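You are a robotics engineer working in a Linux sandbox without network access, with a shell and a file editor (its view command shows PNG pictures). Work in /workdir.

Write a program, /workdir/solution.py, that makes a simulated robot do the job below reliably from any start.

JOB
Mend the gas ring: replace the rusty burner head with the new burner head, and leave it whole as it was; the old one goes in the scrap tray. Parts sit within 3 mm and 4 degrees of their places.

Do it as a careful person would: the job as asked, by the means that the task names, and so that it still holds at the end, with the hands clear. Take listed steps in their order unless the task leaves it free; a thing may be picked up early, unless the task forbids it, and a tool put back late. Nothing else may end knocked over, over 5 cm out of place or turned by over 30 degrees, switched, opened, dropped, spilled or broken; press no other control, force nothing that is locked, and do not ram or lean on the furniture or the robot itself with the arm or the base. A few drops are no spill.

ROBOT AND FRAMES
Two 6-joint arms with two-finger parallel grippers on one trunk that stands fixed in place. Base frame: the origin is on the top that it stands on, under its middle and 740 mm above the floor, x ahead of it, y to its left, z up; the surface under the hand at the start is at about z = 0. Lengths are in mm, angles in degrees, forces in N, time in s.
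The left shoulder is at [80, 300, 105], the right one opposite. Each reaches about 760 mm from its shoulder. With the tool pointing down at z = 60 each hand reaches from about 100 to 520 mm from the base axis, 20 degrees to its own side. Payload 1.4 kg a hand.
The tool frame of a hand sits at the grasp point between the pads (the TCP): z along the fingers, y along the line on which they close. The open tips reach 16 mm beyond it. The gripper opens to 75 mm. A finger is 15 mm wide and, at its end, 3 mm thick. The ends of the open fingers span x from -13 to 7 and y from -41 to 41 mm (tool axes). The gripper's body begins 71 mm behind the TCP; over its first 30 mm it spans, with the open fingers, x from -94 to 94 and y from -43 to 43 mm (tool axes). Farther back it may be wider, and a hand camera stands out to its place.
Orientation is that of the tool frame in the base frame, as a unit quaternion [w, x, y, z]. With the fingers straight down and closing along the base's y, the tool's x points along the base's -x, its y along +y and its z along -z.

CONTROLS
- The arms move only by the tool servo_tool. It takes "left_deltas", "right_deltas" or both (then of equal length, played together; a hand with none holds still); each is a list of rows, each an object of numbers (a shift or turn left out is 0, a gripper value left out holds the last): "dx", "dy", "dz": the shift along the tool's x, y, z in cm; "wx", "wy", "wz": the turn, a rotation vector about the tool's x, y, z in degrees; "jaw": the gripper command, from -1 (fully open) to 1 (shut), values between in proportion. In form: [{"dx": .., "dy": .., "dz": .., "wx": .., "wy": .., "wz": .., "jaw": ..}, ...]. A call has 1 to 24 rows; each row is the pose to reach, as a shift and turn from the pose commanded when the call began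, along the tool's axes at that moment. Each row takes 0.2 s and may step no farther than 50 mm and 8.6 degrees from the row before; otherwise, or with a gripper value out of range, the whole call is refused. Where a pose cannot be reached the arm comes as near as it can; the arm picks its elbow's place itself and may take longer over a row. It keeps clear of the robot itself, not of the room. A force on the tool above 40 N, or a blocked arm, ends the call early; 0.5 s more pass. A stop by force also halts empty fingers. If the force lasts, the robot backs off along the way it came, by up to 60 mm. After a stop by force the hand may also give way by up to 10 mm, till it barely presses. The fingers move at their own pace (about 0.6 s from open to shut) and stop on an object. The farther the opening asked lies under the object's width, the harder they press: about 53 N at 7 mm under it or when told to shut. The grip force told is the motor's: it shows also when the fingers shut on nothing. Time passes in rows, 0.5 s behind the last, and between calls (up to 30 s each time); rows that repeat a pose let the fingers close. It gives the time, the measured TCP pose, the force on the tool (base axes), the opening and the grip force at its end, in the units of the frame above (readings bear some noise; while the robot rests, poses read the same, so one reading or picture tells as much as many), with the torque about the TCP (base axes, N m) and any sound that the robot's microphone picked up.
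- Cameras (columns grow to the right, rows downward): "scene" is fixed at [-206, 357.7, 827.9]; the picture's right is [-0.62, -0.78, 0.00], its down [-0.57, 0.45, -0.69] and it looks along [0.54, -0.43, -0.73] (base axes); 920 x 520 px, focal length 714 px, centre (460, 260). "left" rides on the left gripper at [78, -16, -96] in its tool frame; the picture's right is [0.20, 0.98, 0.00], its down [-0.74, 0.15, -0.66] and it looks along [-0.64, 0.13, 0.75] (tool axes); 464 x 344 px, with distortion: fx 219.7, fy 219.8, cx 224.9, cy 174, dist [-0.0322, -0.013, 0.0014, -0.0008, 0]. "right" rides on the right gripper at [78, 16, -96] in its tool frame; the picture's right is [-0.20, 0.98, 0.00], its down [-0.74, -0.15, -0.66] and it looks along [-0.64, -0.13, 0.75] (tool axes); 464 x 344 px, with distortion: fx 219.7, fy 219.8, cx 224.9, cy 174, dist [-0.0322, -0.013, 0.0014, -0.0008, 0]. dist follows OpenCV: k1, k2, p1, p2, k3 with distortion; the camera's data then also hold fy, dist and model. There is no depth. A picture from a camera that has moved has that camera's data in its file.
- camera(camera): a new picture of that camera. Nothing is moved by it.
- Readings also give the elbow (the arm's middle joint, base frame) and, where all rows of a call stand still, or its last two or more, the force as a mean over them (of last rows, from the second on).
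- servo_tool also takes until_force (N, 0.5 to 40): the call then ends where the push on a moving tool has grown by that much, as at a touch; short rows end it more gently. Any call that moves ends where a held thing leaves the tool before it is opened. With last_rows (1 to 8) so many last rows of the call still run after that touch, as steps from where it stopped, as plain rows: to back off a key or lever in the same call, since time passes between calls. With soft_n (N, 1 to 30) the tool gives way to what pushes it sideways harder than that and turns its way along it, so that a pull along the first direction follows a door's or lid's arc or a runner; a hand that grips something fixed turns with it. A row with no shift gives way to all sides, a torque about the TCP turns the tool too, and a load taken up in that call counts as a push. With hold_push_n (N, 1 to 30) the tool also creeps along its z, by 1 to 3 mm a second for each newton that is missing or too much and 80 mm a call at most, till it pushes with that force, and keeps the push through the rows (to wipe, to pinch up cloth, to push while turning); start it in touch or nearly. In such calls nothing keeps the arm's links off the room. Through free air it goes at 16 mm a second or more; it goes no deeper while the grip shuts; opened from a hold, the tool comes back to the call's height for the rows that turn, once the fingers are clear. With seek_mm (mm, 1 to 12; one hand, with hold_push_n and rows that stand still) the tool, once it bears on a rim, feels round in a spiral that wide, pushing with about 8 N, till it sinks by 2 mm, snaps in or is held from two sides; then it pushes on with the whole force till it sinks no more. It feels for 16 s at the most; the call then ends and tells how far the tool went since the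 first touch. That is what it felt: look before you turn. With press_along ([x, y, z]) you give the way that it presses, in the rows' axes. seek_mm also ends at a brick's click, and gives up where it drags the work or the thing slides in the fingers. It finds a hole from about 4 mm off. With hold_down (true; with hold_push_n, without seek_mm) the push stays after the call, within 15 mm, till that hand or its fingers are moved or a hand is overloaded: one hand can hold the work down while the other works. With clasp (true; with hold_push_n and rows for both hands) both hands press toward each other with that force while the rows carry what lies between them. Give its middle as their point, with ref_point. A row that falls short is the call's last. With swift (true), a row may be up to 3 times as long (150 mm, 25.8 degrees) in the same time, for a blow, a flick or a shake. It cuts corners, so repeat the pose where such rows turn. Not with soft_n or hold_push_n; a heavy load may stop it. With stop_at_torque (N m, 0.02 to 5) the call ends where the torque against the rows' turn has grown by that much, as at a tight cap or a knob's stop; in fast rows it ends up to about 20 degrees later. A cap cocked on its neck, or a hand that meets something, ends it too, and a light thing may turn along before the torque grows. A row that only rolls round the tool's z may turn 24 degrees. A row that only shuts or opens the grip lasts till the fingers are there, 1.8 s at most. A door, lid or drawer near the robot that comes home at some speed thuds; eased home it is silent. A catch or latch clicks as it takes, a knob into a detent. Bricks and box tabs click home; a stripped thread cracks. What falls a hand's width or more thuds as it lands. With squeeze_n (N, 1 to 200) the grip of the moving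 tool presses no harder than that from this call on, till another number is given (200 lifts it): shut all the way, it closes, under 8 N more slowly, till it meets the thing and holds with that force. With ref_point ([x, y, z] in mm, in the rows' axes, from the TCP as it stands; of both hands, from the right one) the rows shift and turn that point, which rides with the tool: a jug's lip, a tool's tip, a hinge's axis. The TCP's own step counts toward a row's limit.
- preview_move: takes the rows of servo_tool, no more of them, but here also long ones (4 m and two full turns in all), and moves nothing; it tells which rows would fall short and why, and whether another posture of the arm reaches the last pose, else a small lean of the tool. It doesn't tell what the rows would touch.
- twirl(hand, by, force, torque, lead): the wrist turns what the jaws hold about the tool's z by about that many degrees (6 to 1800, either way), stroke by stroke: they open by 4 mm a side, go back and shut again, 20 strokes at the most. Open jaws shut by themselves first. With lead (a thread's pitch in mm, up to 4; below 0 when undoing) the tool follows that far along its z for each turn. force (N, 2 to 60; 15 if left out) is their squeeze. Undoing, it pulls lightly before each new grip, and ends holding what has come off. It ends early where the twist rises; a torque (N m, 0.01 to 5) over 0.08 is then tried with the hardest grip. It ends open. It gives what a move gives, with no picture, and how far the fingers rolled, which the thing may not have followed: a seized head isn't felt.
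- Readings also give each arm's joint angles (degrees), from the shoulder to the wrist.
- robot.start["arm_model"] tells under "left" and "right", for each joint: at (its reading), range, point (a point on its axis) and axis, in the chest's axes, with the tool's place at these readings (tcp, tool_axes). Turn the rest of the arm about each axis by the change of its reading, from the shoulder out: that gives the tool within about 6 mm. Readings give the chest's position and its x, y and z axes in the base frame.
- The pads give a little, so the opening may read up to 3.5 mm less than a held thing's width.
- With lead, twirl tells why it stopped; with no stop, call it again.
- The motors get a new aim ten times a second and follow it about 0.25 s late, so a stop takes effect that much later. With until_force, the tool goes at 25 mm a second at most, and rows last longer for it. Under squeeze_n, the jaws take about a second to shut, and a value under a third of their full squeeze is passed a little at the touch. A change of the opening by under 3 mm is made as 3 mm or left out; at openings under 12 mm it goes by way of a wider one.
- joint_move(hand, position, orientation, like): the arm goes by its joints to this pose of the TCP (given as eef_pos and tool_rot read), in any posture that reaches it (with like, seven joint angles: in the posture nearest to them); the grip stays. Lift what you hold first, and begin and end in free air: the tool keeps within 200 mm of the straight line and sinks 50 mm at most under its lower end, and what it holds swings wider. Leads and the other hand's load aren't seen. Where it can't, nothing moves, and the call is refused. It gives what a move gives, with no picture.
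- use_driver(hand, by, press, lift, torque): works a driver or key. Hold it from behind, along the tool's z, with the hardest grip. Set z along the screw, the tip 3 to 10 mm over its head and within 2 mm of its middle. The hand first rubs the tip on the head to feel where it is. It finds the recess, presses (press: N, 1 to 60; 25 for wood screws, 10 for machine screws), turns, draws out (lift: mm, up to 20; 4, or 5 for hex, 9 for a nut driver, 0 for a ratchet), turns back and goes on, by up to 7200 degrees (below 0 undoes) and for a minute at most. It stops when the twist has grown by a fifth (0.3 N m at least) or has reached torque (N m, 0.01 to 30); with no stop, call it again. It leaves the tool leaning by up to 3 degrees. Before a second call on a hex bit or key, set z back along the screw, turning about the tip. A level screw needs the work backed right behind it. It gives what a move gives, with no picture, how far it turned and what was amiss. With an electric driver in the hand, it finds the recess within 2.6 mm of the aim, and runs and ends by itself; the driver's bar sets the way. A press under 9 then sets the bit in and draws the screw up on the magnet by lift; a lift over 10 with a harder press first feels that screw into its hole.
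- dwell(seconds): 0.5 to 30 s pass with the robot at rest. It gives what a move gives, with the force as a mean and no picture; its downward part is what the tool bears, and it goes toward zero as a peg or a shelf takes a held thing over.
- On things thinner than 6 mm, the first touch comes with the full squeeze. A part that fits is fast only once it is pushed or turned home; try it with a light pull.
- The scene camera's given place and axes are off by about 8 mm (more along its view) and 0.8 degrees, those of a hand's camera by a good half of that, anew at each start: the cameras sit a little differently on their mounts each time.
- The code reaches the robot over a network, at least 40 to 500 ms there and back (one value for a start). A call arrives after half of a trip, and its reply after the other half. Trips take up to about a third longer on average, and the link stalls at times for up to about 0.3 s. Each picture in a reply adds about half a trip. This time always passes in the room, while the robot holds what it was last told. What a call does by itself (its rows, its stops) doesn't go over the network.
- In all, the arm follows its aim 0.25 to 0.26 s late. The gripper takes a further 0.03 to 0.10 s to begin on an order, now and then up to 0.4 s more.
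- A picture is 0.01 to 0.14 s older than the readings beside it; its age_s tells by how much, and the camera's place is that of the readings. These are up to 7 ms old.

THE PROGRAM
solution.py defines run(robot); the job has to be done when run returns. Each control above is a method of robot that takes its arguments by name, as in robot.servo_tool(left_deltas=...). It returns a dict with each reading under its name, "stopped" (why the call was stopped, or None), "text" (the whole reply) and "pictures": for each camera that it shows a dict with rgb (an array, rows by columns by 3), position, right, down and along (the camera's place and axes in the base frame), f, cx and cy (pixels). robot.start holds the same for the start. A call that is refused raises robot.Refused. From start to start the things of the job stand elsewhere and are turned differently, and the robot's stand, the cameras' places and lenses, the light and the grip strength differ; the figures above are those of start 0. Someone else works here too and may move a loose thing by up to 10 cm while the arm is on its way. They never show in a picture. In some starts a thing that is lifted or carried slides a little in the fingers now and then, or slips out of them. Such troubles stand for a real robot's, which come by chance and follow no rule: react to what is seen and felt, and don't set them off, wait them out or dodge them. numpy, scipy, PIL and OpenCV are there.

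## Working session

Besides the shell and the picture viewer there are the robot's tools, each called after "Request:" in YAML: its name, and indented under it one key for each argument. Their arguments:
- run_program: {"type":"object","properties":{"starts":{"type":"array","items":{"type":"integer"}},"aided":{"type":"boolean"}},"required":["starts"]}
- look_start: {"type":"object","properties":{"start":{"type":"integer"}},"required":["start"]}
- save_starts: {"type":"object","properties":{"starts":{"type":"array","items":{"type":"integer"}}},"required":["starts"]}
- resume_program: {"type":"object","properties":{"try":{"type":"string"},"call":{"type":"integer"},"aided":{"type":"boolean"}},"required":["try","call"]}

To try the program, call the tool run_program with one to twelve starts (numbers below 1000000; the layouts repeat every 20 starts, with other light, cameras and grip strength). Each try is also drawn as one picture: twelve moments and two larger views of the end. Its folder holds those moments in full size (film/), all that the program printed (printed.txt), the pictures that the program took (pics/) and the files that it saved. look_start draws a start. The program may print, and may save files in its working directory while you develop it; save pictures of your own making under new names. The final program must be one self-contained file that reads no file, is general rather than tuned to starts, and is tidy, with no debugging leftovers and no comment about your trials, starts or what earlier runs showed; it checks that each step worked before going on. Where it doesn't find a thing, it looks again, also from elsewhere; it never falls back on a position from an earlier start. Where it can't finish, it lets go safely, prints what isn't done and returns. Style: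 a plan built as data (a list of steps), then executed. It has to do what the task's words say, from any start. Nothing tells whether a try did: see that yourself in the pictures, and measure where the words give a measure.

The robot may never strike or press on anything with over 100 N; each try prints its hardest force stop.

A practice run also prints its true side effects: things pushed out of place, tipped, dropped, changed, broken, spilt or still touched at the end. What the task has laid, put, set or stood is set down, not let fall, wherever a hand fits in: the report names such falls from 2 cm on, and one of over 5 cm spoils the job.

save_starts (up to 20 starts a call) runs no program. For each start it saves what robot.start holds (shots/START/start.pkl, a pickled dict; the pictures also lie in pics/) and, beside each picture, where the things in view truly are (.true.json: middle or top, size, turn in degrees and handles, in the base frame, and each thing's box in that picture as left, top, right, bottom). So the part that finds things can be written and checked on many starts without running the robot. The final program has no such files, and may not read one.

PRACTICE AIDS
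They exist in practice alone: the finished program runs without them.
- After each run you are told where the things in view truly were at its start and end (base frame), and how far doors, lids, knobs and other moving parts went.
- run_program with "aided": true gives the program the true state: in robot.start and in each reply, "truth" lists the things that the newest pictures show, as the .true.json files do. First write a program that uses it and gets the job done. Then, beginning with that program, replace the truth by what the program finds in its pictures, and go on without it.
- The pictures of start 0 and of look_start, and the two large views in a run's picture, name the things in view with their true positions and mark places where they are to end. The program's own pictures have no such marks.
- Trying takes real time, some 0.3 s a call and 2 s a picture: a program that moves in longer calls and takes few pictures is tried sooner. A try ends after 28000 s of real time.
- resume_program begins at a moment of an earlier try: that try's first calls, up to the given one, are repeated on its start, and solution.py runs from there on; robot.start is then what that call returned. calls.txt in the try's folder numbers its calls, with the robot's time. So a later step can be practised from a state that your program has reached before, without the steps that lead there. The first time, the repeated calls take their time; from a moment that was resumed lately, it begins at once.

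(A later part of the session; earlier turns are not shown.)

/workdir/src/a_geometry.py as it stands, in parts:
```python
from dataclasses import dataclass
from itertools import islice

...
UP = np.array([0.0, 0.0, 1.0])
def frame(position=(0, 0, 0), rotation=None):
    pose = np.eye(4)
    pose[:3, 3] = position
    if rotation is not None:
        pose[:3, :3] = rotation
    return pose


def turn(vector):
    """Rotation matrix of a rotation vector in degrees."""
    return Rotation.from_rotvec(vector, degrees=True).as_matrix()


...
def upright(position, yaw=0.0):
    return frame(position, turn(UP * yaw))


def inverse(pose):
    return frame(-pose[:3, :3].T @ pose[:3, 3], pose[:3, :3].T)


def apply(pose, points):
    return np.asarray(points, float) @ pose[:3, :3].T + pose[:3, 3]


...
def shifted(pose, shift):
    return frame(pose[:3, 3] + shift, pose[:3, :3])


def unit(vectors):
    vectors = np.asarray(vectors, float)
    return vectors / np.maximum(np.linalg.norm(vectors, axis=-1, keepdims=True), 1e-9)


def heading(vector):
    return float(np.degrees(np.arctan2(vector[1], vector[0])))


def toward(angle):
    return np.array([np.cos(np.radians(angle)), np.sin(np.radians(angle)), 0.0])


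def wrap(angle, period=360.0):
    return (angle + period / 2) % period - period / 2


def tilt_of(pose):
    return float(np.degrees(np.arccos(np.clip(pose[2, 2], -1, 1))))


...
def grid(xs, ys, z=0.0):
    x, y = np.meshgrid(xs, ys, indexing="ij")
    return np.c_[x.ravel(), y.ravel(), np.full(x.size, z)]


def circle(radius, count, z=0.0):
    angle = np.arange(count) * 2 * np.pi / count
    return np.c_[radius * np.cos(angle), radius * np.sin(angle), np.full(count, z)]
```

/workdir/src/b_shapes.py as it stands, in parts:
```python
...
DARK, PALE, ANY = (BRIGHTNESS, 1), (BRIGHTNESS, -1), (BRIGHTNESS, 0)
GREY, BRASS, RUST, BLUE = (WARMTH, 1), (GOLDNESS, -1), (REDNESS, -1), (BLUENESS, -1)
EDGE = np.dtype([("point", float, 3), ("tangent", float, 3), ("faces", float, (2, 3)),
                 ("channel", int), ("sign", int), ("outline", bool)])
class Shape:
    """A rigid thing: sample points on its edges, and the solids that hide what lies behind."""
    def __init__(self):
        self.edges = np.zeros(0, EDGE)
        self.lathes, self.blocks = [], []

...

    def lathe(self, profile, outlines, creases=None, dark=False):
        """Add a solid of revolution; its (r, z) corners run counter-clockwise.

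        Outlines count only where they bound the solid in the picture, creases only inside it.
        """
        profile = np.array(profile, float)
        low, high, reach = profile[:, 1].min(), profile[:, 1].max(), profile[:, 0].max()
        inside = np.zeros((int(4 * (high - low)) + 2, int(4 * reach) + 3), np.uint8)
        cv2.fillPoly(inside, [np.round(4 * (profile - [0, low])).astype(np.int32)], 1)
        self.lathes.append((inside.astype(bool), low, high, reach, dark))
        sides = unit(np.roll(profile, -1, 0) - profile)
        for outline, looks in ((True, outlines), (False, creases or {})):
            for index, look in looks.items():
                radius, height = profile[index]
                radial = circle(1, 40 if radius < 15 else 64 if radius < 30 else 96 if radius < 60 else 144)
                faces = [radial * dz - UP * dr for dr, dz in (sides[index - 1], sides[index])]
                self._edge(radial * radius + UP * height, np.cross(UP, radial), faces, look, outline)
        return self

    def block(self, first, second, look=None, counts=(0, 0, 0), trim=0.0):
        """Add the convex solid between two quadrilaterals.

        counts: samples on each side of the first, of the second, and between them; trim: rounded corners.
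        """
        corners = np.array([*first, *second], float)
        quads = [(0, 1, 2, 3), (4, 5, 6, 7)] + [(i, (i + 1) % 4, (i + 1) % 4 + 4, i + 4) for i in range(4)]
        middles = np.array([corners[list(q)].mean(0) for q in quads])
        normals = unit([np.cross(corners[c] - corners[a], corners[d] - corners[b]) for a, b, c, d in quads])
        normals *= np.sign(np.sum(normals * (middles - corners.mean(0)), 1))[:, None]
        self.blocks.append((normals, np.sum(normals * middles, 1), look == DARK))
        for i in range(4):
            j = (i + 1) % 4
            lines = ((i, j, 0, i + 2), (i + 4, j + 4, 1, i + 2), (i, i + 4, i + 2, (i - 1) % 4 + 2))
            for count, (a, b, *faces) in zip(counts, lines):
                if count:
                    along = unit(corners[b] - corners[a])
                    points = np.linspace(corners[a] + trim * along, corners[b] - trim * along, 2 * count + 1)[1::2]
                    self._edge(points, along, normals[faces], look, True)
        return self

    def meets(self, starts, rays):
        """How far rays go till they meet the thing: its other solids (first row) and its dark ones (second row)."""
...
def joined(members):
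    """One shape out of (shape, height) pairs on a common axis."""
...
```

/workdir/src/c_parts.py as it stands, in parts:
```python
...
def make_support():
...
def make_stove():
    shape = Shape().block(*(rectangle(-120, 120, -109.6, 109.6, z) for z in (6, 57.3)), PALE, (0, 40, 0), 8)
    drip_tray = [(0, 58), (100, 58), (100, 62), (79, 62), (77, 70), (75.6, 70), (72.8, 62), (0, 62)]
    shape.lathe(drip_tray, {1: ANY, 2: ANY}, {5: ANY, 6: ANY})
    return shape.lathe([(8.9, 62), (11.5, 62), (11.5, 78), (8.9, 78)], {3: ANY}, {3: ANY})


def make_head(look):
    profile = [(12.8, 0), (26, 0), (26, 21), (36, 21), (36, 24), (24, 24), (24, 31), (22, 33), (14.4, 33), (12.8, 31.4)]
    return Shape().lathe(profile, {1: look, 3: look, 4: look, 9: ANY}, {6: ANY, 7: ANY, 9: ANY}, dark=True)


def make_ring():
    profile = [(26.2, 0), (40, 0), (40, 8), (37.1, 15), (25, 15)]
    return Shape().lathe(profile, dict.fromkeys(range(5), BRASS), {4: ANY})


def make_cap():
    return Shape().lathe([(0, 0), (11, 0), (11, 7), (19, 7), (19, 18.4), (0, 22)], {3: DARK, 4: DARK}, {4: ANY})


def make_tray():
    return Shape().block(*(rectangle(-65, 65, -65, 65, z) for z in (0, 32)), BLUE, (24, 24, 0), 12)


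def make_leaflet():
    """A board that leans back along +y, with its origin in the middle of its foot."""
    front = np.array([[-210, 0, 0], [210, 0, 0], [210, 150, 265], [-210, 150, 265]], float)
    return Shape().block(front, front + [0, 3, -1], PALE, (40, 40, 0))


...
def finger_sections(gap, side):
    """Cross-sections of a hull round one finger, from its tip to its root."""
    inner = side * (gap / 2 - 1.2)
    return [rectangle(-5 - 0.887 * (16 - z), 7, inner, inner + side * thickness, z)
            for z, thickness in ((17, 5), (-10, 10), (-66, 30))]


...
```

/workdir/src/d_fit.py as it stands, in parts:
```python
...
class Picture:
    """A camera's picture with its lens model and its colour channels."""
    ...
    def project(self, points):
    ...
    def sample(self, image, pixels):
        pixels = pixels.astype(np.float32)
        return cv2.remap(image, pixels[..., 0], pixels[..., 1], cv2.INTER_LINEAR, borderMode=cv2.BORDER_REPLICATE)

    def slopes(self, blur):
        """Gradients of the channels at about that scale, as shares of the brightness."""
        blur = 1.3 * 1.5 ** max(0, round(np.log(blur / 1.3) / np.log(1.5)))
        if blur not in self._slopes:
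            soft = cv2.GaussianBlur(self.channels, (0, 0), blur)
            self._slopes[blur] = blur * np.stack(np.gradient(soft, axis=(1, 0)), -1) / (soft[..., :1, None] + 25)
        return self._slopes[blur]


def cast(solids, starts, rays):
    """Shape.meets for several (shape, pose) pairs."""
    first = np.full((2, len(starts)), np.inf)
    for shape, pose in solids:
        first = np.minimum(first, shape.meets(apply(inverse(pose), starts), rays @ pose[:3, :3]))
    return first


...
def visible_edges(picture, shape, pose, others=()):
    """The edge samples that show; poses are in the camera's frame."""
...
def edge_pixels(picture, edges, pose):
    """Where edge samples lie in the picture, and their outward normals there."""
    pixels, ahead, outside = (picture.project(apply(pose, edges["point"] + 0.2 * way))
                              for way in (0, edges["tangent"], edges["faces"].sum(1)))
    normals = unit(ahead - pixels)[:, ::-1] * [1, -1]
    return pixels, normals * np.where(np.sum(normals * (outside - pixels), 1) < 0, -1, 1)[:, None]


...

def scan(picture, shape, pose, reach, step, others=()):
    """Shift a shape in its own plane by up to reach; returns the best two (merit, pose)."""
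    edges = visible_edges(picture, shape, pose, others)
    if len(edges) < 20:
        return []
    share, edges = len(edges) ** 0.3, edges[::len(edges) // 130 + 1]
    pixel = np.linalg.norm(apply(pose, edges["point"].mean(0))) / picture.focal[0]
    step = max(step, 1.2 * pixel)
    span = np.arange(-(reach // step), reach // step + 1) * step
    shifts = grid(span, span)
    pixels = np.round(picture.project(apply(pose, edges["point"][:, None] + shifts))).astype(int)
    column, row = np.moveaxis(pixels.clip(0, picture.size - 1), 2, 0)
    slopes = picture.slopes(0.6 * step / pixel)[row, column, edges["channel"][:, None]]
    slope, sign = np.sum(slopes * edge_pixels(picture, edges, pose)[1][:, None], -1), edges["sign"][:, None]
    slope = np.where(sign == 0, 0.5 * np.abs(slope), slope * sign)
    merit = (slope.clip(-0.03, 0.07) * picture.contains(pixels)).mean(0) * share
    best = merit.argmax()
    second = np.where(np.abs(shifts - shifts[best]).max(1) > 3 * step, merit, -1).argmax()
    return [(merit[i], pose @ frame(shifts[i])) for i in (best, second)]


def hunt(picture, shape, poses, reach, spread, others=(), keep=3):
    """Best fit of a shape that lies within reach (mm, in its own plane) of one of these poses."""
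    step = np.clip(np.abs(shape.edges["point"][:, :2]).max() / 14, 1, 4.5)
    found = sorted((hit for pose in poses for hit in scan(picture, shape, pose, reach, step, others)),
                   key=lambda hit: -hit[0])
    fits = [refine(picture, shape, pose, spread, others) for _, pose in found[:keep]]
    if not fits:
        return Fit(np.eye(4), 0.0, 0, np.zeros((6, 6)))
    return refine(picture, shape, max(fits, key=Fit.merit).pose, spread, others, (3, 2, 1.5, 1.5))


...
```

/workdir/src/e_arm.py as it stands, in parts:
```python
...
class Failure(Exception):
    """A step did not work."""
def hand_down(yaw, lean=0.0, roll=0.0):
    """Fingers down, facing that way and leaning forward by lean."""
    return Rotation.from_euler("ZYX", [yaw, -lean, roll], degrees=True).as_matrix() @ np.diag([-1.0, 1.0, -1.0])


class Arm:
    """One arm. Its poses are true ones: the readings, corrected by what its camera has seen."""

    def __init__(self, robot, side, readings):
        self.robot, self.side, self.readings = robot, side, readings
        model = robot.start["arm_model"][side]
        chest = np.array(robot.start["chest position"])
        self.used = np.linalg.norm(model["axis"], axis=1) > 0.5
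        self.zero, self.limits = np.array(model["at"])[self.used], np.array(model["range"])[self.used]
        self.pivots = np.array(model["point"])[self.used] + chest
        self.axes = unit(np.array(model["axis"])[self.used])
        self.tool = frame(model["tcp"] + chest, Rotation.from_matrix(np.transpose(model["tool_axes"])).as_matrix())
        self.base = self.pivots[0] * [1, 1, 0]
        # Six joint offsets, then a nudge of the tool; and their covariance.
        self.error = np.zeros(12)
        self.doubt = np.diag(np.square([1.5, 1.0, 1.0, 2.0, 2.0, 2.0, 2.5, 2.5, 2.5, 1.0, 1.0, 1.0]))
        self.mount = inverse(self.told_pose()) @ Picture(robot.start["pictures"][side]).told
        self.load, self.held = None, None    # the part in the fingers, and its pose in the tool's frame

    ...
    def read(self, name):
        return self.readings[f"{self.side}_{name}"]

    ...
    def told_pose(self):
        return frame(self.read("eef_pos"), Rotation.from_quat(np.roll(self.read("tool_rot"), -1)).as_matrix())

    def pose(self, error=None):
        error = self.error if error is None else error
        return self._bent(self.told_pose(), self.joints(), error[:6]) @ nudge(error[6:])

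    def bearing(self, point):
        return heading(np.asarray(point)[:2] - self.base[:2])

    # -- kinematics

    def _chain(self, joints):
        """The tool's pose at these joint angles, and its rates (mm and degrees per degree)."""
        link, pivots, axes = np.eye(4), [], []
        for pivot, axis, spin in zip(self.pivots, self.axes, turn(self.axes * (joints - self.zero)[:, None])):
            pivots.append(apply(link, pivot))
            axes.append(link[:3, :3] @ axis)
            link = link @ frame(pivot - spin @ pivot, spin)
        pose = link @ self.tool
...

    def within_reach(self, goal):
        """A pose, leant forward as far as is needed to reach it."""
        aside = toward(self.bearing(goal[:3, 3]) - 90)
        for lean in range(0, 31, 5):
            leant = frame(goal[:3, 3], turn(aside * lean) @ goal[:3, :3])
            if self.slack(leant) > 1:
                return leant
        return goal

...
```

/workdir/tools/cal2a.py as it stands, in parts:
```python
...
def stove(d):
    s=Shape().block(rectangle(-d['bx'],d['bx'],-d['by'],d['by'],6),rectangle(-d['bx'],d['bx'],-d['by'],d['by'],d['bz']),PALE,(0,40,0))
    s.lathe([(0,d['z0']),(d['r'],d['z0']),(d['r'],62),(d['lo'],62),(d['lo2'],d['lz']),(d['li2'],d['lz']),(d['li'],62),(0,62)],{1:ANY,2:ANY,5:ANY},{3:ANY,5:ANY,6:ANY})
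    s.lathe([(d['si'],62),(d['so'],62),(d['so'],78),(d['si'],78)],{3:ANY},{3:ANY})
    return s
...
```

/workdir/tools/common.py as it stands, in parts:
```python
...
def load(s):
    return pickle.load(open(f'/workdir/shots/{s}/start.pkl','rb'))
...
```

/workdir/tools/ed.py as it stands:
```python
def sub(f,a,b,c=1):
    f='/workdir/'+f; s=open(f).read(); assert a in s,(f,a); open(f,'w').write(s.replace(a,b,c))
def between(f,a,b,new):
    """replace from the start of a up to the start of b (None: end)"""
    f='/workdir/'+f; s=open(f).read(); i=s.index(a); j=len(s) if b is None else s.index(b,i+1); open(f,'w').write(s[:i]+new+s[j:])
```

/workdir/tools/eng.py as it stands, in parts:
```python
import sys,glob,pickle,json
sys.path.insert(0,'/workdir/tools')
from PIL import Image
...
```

```bash
cd /workdir && cat > /tmp/e.py <<'E'
import sys; sys.path.insert(0,'/workdir/tools')
from ed import *
sub('src/a_geometry.py','from dataclasses import dataclass\n','from collections import Counter, namedtuple\nfrom dataclasses import dataclass\n')
# ---- shapes
f='src/b_shapes.py'
sub(f,'''        self.edges = np.zeros(0, EDGE)
        self.lathes''','''        self.edges, self.corners = np.zeros(0, EDGE), np.zeros((0, 3))
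        self.lathes''')
sub(f,'''        sides = unit(np.roll(profile''','''        self.corners = np.vstack([self.corners, *(circle(radius, 24, height) for radius, height in profile)])
        sides = unit(np.roll(profile''')
sub(f,'''        quads = [(0, 1''','''        self.corners = np.vstack([self.corners, corners])
        quads = [(0, 1''')
f='src/c_parts.py'
sub(f,'''{1: look, 3: look, 4: look, 9: ANY}, {6: ANY, 7: ANY, 9: ANY}, dark=True)''','''{0: ANY, 1: look, 3: look, 4: look, 9: ANY}, (0, 1, 2, 6, 7, 9), dark=True)''')
sub(f,'''{1: ANY, 2: ANY}, {5: ANY, 6: ANY})''','''{1: ANY, 2: ANY}, (5, 6))''')
sub(f,'''{3: ANY}, {3: ANY})''','''{3: ANY}, (3,))''')
sub(f,'''BRASS), {4: ANY})''','''BRASS), (0, 1, 4))''')
sub(f,'''    return Shape().lathe([(0, 0), (11, 0), (11, 7), (19, 7), (19, 18.4), (0, 22)], {3: DARK, 4: DARK}, {4: ANY})''',
'''    profile = [(0, 0), (11, 0), (11, 7), (19, 7), (19, 18.4), (0, 22)]
    return Shape().lathe(profile, {1: DARK, 3: DARK, 4: DARK}, (1, 2, 3, 4), dark=True)''')
f='src/b_shapes.py'
sub(f,'creases=None, dark=False','creases=(), dark=False')
sub(f,'(False, creases or {})','(False, dict.fromkeys(creases, ANY))')
# ---- fitting
f='src/d_fit.py'
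sub(f,'''    def slopes(self, blur):''','''    def coloured(self, colour):
        """Which pixels have a colour, given as ranges of brightness, red over green and blue over green."""
        red, green, blue = np.moveaxis(cv2.GaussianBlur(self.rgb, (0, 0), 1) + 4, 2, 0)
        measures = (red + green + blue) / 3, red / green, blue / green
        return np.all([(low < measure) & (measure < high) for measure, (low, high) in zip(measures, colour)], 0)

    def cover(self, solids):
        """For each pixel, how far off it meets the solids: as in Shape.meets."""
        columns, rows = (np.arange(1, size, 3) for size in self.size)
        rays = self.rays(np.stack(np.meshgrid(columns, rows), -1).reshape(-1, 2))
        first = cast(solids, 0 * rays, rays).reshape(2, len(rows), len(columns))
        return first[:, np.minimum(np.arange(self.size[1]) // 3, len(rows) - 1)[:, None],
                     np.minimum(np.arange(self.size[0]) // 3, len(columns) - 1)]

    def slopes(self, blur):''')
sub(f,'''def scan(picture, shape, pose, reach, step, others=()):
    """Shift a shape in its own plane by up to reach; returns the best two (merit, pose)."""''','''def scan(picture, shape, pose, reach, step, others):
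    """Shift a shape by up to reach, in its own plane unless that is seen edge on; returns the best two (merit, pose)."""''')
sub(f,'''    shifts = grid(span, span)
''','''    shifts, sight = grid(span, span), unit(inverse(pose)[:3, 3])
    if abs(sight[2]) < 0.35:
        across = unit(np.cross(UP, sight))
        shifts = shifts @ [across, np.cross(sight, across), sight]
''')
sub(f,'''(mm, in its own plane) of one''','''(mm) of one''')
open('/workdir/'+f,'a').write('''

def fill(picture, shape, pose, others, coloured):
    """The share of a shape's outline that has coloured pixels just inside it."""
    edges = visible_edges(picture, shape, pose, others)
    edges = edges[edges["outline"] & (edges["sign"] != 0)]
    if len(edges) < 12:
        return 0.0
    pixels, normals = edge_pixels(picture, edges, pose)
    return float(picture.sample(coloured.astype(np.float32), (pixels - 2 * normals)[None]).mean())


def patches(picture, weights, points, radius, count):
    """Indices of the points (camera's frame) round which the pixels weigh most, no two of them close together."""
    total, pixels = cv2.integral(weights.astype(np.float32)), picture.project(points)
    half = 0.85 * radius * picture.focal / np.linalg.norm(points, axis=1, keepdims=True)
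    (left, top), (right, bottom) = (np.round(pixels + side * half).astype(int).clip(0, picture.size).T for side in (-1, 1))
    share = (total[bottom, right] - total[top, right] - total[bottom, left] + total[top, left]) / half.prod(1) / 4
    chosen = []
    while len(chosen) < count and share.max(initial=0) > 0.04:
        chosen.append(share.argmax())
        share[np.linalg.norm((points - points[chosen[-1]]), axis=1) < 0.5 * radius + 12] = 0
    return chosen
''')
f='src/e_arm.py'
sub(f,'''        self.mount = inverse(self.told_pose()) @ Picture(robot.start["pictures"][side]).told
''','''        self.lens = Picture(robot.start["pictures"][side])
        self.mount = inverse(self.told_pose()) @ self.lens.told
''')
sub(f,'''class Arm:
''','''def hand_angles(pose):
    """The yaw, lean and roll of a hand's pose."""
    return Rotation.from_matrix(pose[:3, :3] @ np.diag([-1.0, 1.0, -1.0])).as_euler("ZYX", degrees=True) * [1, -1, 1]


class Arm:
''')
sub(f,'''    # -- kinematics
''','''    def askew(self, pose):
        """How far a hand's pose faces aside from the way that the arm stretches."""
        return wrap(heading(pose[:3, 1]) - 90 - self.bearing(pose[:3, 3]))

    def has_load(self):
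        return self.load and abs(self.read("finger_gap") - self.load.width) < min(6, self.load.width / 2)

    # -- kinematics
''')
E
python /tmp/e.py
cat > src/f_bench.py <<'E'


# ---------------------------------------------------------------- what stands where

PAD = np.array([1.0, 0.0, 12.0])    # where the fingertips bear, in the tool's frame
TRAY_FLOOR = 4.0
FOOT = 80.0                         # hands and parts stay this far from the axis of an arm's foot
SIDE = 565.0                        # and this near to the robot's middle plane

# Colours as ranges of brightness, red over green and blue over green.
BLACK = (0, 62), (0.9, 1.27), (0.66, 1.15)
STEEL = (25, 128), (0.88, 1.13), (0.82, 1.18)
GOLDEN = (18, 200), (1.15, 1.6), (0.1, 0.58)
RUSTY = (14, 140), (1.55, 3), (0.25, 0.75)

# A rounded box on its thing's floor, or only a wall of that shape.
Box = namedtuple("Box", "half_x half_y rounding top x y wall", defaults=(0, 0, np.inf))
# The height on a part down to which the fingertips go, by how it is found.
Tips = namedtuple("Tips", "seated standing fallen upside_down")


def disc(radius, top, wall=np.inf):
    return Box(radius, radius, radius, top, wall=wall)


@dataclass(eq=False)
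class Thing:
    name: str
    shape: Shape
    boxes: list                # its bulk
    period: float = 0.0        # the turn after which it looks the same; 0 if it is round
    pose: np.ndarray = None
    doubt: float = 0.0         # how far off that pose may be
    fallen: bool = False       # neither on its seat nor upright on the table


class Part(Thing):
    """A part of the burner, and how it is held."""

    def __init__(self, name, shape, colour, seat, entry, tips, width, opening, sites=((0, 0, 0),), leeway=11, period=0):
        self.hull = shape.corners
        self.radius, self.height = np.linalg.norm(self.hull[:, :2], axis=1).max(), self.hull[:, 2].max()
        super().__init__(name, shape, [disc(self.radius, self.height)], period)
        self.colour, self.tips = colour, tips
        self.seat = frame(UP * seat)                # its pose on the gas ring
        self.entry = entry                          # how far it sinks over what locates it there
        self.width, self.opening = width, opening   # of the fingers, shut on it and clear of it
        self.sites = sites                          # where the fingers take it: (x, y, the way they face)
        self.leeway = leeway                        # how far the hand may well lean on it
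        self.turns = period and list(range(0, 360, period))
        self.taken = None                           # the grip with which it was last taken
        self.lost = False

    def grip(self, site, lean, tips):
        """The tool's pose in the part's frame; a lean round 180 takes it from its underside."""
        cos, sin = toward(lean)[:2]
        height = tips + 4 * cos + 5 * np.copysign(sin, cos)
        return frame([*site[:2], height], hand_down(site[2], lean)) @ frame(-PAD)

    def lying(self, rotation):
        """Its pose when it lies so on a floor, with its middle over the origin."""
        return frame([*(-rotation[:2, 2] * self.height / 2), -(self.hull @ rotation[2]).min()], rotation)

    def attitudes(self):
        """The rotations near which it may have come to lie."""
        tilts = (0, 12, 24) if self.period else (0, 20, 42, 65, 90, 115, 138, 160, 180)
        for tilt in tilts:
            for azimuth in np.linspace(0, 360, max(1, round(12 * toward(tilt)[1] ** 0.5)), endpoint=False):
                for spin in np.arange(0, self.period or 1, 15):
                    yield turn(toward(azimuth) * tilt) @ turn(UP * spin)

    def middle(self, pose):
        return apply(pose, UP * self.height / 2)


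def hand_points(gap):
    """Points on the underside of the hand, in the tool's frame."""
    points = [grid(np.linspace(-94, 10, 6), np.linspace(-62, 62, 6), -69), grid([64, 96], [-30, 0, 30], -80)]
    for side in (-1, 1):
        tip, knee, root = finger_sections(gap, side)
        points += [*np.linspace(tip, knee, 3), *np.linspace(knee, root, 6)[1:]]
    return np.vstack(points)


class Bench:
    """The things of the job, as far as they have been seen."""

    def __init__(self, bases):
        knobs = [Box(26, 138, 0, 50, x) for x in (-68, 68)]
        self.stove = Thing("gas ring", make_stove(),
                           [Box(122, 112, 6, 58), disc(100, 62), disc(80, 70, 8), disc(12, 78), *knobs], 180)
        self.tray = Thing("scrap tray", make_tray(), [Box(66, 66, 10, 32, wall=8)], 90)
        self.leaflet = Thing("leaflet", make_leaflet(),
                             [Box(212, 97 - 10 * i, 0, min(36 * (i + 1), 265), y=97 + 10 * i) for i in range(8)], 360)
        heads = [Part(name, make_head(look), colour, seat=62, entry=16, tips=Tips(24.8, 24.8, 24.8, 16), width=48, opening=62)
                 for name, look, colour in (("rusty burner head", RUST, RUSTY), ("new burner head", GREY, STEEL))]
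        ring = Part("flame ring", make_ring(), GOLDEN, seat=86, entry=9, tips=Tips(8.5, 6, 4, 11), width=15, opening=28,
                    sites=((0, 32.4, 0), (0, -32.4, 0)), leeway=7)
        cap = Part("burner cap", make_cap(), BLACK, seat=88, entry=7, tips=Tips(13.5, 13.5, 9, 16), width=36.5, opening=50)
        support = Part("pan support", make_support(), BLACK, seat=62, entry=8, tips=Tips(44, 44, 44, 66), width=4.6,
                       opening=26, sites=((-29, -29, 45),), period=90)
        self.stack = [heads[0], ring, cap, support]    # the parts that sit on the gas ring, from below
        self.parts = [heads[1], *self.stack]
        self.things = {thing.name: thing for thing in (self.leaflet, self.stove, self.tray, *self.parts)}
        self.fixtures = [Thing("arm's foot", None, [disc(FOOT, 300)], pose=frame(base)) for base in bases]
        self.fixtures += [Thing("mast", None, [disc(50, 50), disc(42, 78), disc(30, 130)], pose=frame()),
                          Thing("sides", None, [Box(1e3, 100, 0, 1e3, y=y) for y in (-SIDE - 100, SIDE + 100)], pose=frame())]
        self.barred = []                               # places on the table that turned out not to be bare

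    # -- keeping track

    def shape_of(self, thing):
        if thing is not self.stove:
            return thing.shape
        return joined([(thing.shape, 0)] + [(part.shape, part.seat[2, 3]) for part in self.stack])

    def members(self, thing):
        return [thing, *self.stack] if thing is self.stove else [thing]

    def standing(self, skip=()):
        return [thing for thing in self.things.values() if thing.pose is not None and thing not in skip]

    def note(self, thing, pose, doubt=0.0):
        if thing.pose is not None and not thing.fallen:
            change = heading(pose[:3, 0]) - heading(thing.pose[:3, 0])
            pose = pose @ upright(0, (wrap(change, thing.period) if thing.period else 0) - change)
        for member in self.members(thing):
            member.pose, member.doubt = pose if member is thing else pose @ member.seat, doubt

    def shift_doubtful(self, shift):
        """Take the offset of the scene camera out of what only that camera has seen."""
        for thing in self.standing():
            if thing.doubt:
                self.note(thing, shifted(thing.pose, shift), 20)

    def unseat(self, part):
        self.stack = [other for other in self.stack if other is not part]

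    def lose(self, part, point):
        """Note that a part lies somewhere round a point."""
        self.unseat(part)
        part.pose = frame([*point[:2], self.floor(point[None], 0, [part])[0]]) @ upright(0, heading(part.pose[:3, 0]))
        part.doubt, part.lost = 40, True

    def judge(self, part, pose):
        """Note a part as it has been seen: on its seat, standing on the table, or fallen."""
        self.unseat(part)
        miss = inverse(self.target(part, self.stove)) @ pose
        askew = wrap(heading(miss[:3, 0]), part.period) if part.period else 0
        seated = np.abs([np.hypot(*miss[:2, 3]) / 4.5, miss[2, 3] / 4.5, tilt_of(miss) / 4.5, askew / 3]).max() < 1
        standing = tilt_of(pose) < 6 and abs(pose[2, 3]) < 7 and self.room(pose[None, :3, 3], [part])[0] > 0
        part.fallen, part.lost = not (seated or standing), False
        if seated:
            self.stack = sorted([*self.stack, part], key=lambda part: part.seat[2, 3] + part.height)
            self.note(self.stove, self.stove.pose)
        else:
            self.note(part, pose if part.fallen else upright([*pose[:2, 3], 0], heading(pose[:3, 0])))

    def is_at(self, part, place):
        """Whether a part is on the gas ring, in the tray or (None) standing on the table."""
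        if place is self.tray:
            middle = apply(inverse(place.pose), part.middle(part.pose))
            return np.abs(middle[:2]).max() < 50 and middle[2] < 42
        return part in self.stack if place else not (part in self.stack or part.fallen)

    def bar(self, pose, radius):
        self.barred.append(Thing("unknown", None, [disc(radius, 0)], pose=pose))

    def target(self, part, place):
        """The pose that a part is to have on the gas ring or in the tray."""
        return place.pose @ (part.seat if place is self.stove else frame(UP * TRAY_FLOOR))

    # -- room

    @staticmethod
    def distances(things, points, hollow=False):
        """For each box of these things: the horizontal distance of the points from it, and its top."""
        spans, tops = [np.full(len(points), 1e3)], [0.0]
        for thing in things:
            flat = apply(inverse(upright(thing.pose[:3, 3], heading(thing.pose[:3, 0]))), points)[:, :2]
            for box in thing.boxes:
                beyond = np.abs(flat - [box.x, box.y]) - [box.half_x - box.rounding, box.half_y - box.rounding]
                span = np.linalg.norm(beyond.clip(0), axis=1) + beyond.max(1).clip(None, 0) - box.rounding
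                spans.append((np.maximum(span, -span - box.wall) if hollow else span) - thing.doubt)
                tops.append(apply(thing.pose, thing.hull)[:, 2].max() if thing.fallen else thing.pose[2, 3] + box.top)
        return np.array(spans), np.array(tops)[:, None]

    def clearance(self, points, skip):
        spans, tops = self.distances(self.standing(skip) + self.fixtures, points, hollow=True)
        return float(np.maximum(spans, points[:, 2] - tops).min())

    def lift(self, points, skip, margin=15.0):
        """How far points have to rise to pass over everything."""
        spans, tops = self.distances(self.standing(skip), points)
        spans[0] = 0
        return float(np.where(spans < margin + 5, tops + margin - points[:, 2], 0).max().clip(0))

    def room(self, points, skip):
        """How far points on the table are from the nearest thing."""
        return self.distances(self.standing(skip) + self.fixtures + self.barred, points)[0].min(0)

    def floor(self, points, within, skip):
        """The height of the highest thing that is within a horizontal distance of the points."""
        spans, tops = self.distances(self.standing(skip), points, hollow=True)
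        return np.where(spans < within, tops, 0).max(0)

    def may_rest(self, part, middles, bottoms):
        """Whether a part with its middle and its lowest point there would lie on something, and not inside it."""
        return ((bottoms < self.floor(middles, part.radius, [part]) + 10) & (bottoms > -10)
                & (middles[:, 2] > self.floor(middles, -8, [part]) - 20))

    def resting_places(self, part):
        """Where the middle of a fallen part may be."""
        points = np.vstack([grid(np.arange(-40, 700, 10), np.arange(-600, 601, 10), floor + part.height / 2)
                            for floor in (0, 60, 90)])
        return points[self.may_rest(part, points, points[:, 2] - part.height / 2)]
E
cat > src/g_plan.py <<'E'


# ---------------------------------------------------------------- choosing arms, grips and places

LEANS = (0, 8, 16, 24)
YAWS = (0, 20, -20, 40, -40, 60, -60, 80, -80)
# The tilts at which a fallen part may be let go, and what each leaves to be done.
SETTINGS = ((0, 0), (15, 3), (-15, 3), (90, 10), (-90, 10), (100, 12), (-100, 12), (180, 20))


@dataclass
class Leg:
    """One carry by one arm."""
    cost: float
    arm: Arm = None
    grip: np.ndarray = None      # the tool's pose in the part's frame
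    place: Thing = None          # where the part goes; None for the table
    target: np.ndarray = None


def cheapest(legs):
    return min(legs, key=lambda leg: leg.cost, default=Leg(np.inf))


class Planner:
    def __init__(self, bench, arms):
        self.bench, self.arms = bench, arms

    def turn_for(self, arm, part, grip, pose, place, turns=None, yaws=YAWS, reluctance=0.0):
        """Turn a grip about the axis of a pose so that the hand has room and reach; returns (cost, turn).

        It is turned by one of these turns, else till the hand has one of these yaws.
        """
        skip, hand = [part, *self.bench.members(place)], hand_points(part.opening)
        options = []
        for angle in turns or [*(np.array(yaws) - arm.askew(pose @ grip)), *[0] * bool(reluctance)]:
            tool = pose @ upright(0, angle) @ grip
            points, askew = apply(tool, hand), abs(arm.askew(tool))
            if askew < 120 and np.all(points[:, 2] > 0.13 * (17 - hand[:, 2])):    # clear of the table
                clearance = self.bench.clearance(points, skip)
                cost = max(0, 25 - clearance) / 6 + max(0, 6 - clearance) + askew / 60 + reluctance * bool(angle)
                options += [(cost, angle)] * (clearance > 1)
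        best = np.inf, 0
        for cost, angle in sorted(options)[:5]:
            if cost < best[0]:
                turned = pose @ upright(0, angle)
                points = np.vstack([apply(turned @ grip, hand), apply(turned, part.hull)])
                raised = shifted(turned @ grip, UP * max(35, self.bench.lift(points, [part])))
                slack = min(arm.slack(turned @ grip), arm.slack(arm.within_reach(raised, 5) if part.fallen else raised))
                best = min(best, (cost + max(0, 12 - slack) / 6 if slack > 2 else np.inf, angle))
        return best[0], upright(0, best[1])

    def grips(self, part):
        """The grips for a part as it is, each as (cost, grip, turns that it may be given)."""
        if part.fallen:
            depths = (0, part.tips.fallen, 0), (0, part.tips.seated + 3, 3), (180, part.tips.upside_down, 0)
            return [(cost + (lean / 40) ** 2, part.grip(site, side + lean, tips), part.turns or list(range(0, 360, 10)))
                    for site in part.sites for side, tips, cost in depths for lean in range(-50, 61, 10)]
        grips = [(part.grip(site, lean, part.tips.seated), part.turns) for site in part.sites for lean in LEANS]
        grips += [(part.taken, [0])] * (part.taken is not None)
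        return [(((173 - tilt_of(grip)) / part.leeway) ** 2, grip, turns) for grip, turns in grips]

    def takes(self, arm, part, pose, place):
        """The ways in which an arm can take a part from a pose, as legs that lead nowhere yet."""
        legs = []
        for strain, grip, turns in self.grips(part):
            cost, turned = self.turn_for(arm, part, grip, pose, place, turns)
            legs.append(Leg(cost + strain, arm, turned @ grip))
        return sorted((leg for leg in legs if leg.cost < np.inf), key=lambda leg: leg.cost)

    def lead(self, takes, part, place, pose):
        """The best of these takes for setting the part down at a pose; on the gas ring, turned as it was."""
        turns, reluctance = (part.turns, 4.0 * (part.taken is not None)) if place is self.bench.stove else (None, 0)
        best = Leg(np.inf)
        for tilt, rest in SETTINGS if part.fallen else SETTINGS[:1]:
            # A part on its side is laid across the arm's way, where the hand can lean to either side.
            yaws = (80, -80, 95, -95) if 45 < abs(tilt) < 135 else YAWS
            for take in takes:
                if take.cost + rest < best.cost:
                    lying = part.lying(turn(take.grip[:3, 1] * tilt)) if tilt else frame()
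                    cost, turned = self.turn_for(take.arm, part, lying @ take.grip, pose, place, turns, yaws, reluctance)
                    best = cheapest([best, Leg(take.cost + rest + cost, take.arm, take.grip, place, pose @ turned @ lying)])
        return best

    def spots(self, part, users):
        """Free places on the table for these arms, the best first, each with its cost."""
        points = grid(np.arange(100, 560, 12), np.arange(-SIDE, SIDE, 12))
        room = self.bench.room(points, [part]) - part.radius
        cost = np.where(room > 18, (50 + 60 * part.fallen - room).clip(0) / 16, np.inf)
        cost += np.linalg.norm(points - part.pose[:3, 3], axis=1) / 250 + (np.abs(points[:, 1]) + 110 - SIDE).clip(0) / 30
        for arm in self.arms:
            reach = np.linalg.norm(points - arm.base, axis=1)
            if arm in users:
                cost += np.where((reach > 215) & (reach < 530), ((reach - 320) / 130) ** 2, np.inf)
            else:
                cost += (600 - reach).clip(0) / (280 if part.fallen else 70)
        while cost.min() < np.inf:
            best = cost.argmin()
            yield cost[best], frame(points[best])
            cost[np.linalg.norm(points - points[best], axis=1) < 30] = np.inf

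    def to_table(self, takes, part, place=None):
        """A leg to a free place; with a place to go on to, one where the other arm can take over."""
        best = Leg(np.inf)
        if not takes:
            return best
        users = [arm for arm in self.arms if place or arm is takes[0].arm]
        for cost, spot in islice(self.spots(part, users), 10 if part.fallen else 30):
            if cost + takes[0].cost + 1 > best.cost:
                break
            leg = self.lead(takes, part, None, spot)
            for arm in users:
                if arm is not takes[0].arm and leg.cost + cost < best.cost:
                    cost += self.lead(self.takes(arm, part, spot, None), part, place, self.bench.target(part, place)).cost
            leg.cost += cost
            best = cheapest([best, leg])
        return best

    def best_leg(self, part, place, takes):
        """The carry that starts a part on its way to a place (None: the table), given each arm's takes."""
        leg, place = Leg(np.inf), None if part.fallen else place
        if place:
            leg = cheapest(self.lead(ways, part, place, self.bench.target(part, place)) for ways in takes)
        if leg.cost > 9:
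            leg = cheapest([leg] + [self.to_table(ways, part, place) for ways in takes])
        if leg.cost == np.inf and place:
            leg = cheapest(self.to_table(ways, part) for ways in takes)
        if leg.cost == np.inf:
            raise Failure(f"no hand has the room and reach to move the {part.name}")
        return leg

    def next_leg(self, part, place, arms):
        start = self.bench.stove if part in self.bench.stack else None
        return self.best_leg(part, place, [self.takes(arm, part, part.pose, start) for arm in arms])

    def onward(self, arm, place):
        """The carry for what an arm holds, as it holds it."""
        return self.best_leg(arm.load, place, [[Leg(0.0, arm, inverse(arm.held))]])

    def can_take(self, part):
        return any(self.takes(arm, part, part.pose, None) for arm in self.arms)
E
python - <<'E'
import sys; sys.path.insert(0,'/workdir/tools')
from ed import *
sub('src/e_arm.py','def within_reach(self, goal):','def within_reach(self, goal, slack=1):')
sub('src/e_arm.py','if self.slack(leant) > 1:','if self.slack(leant) > slack:')
E
```

```text
(no output)
```

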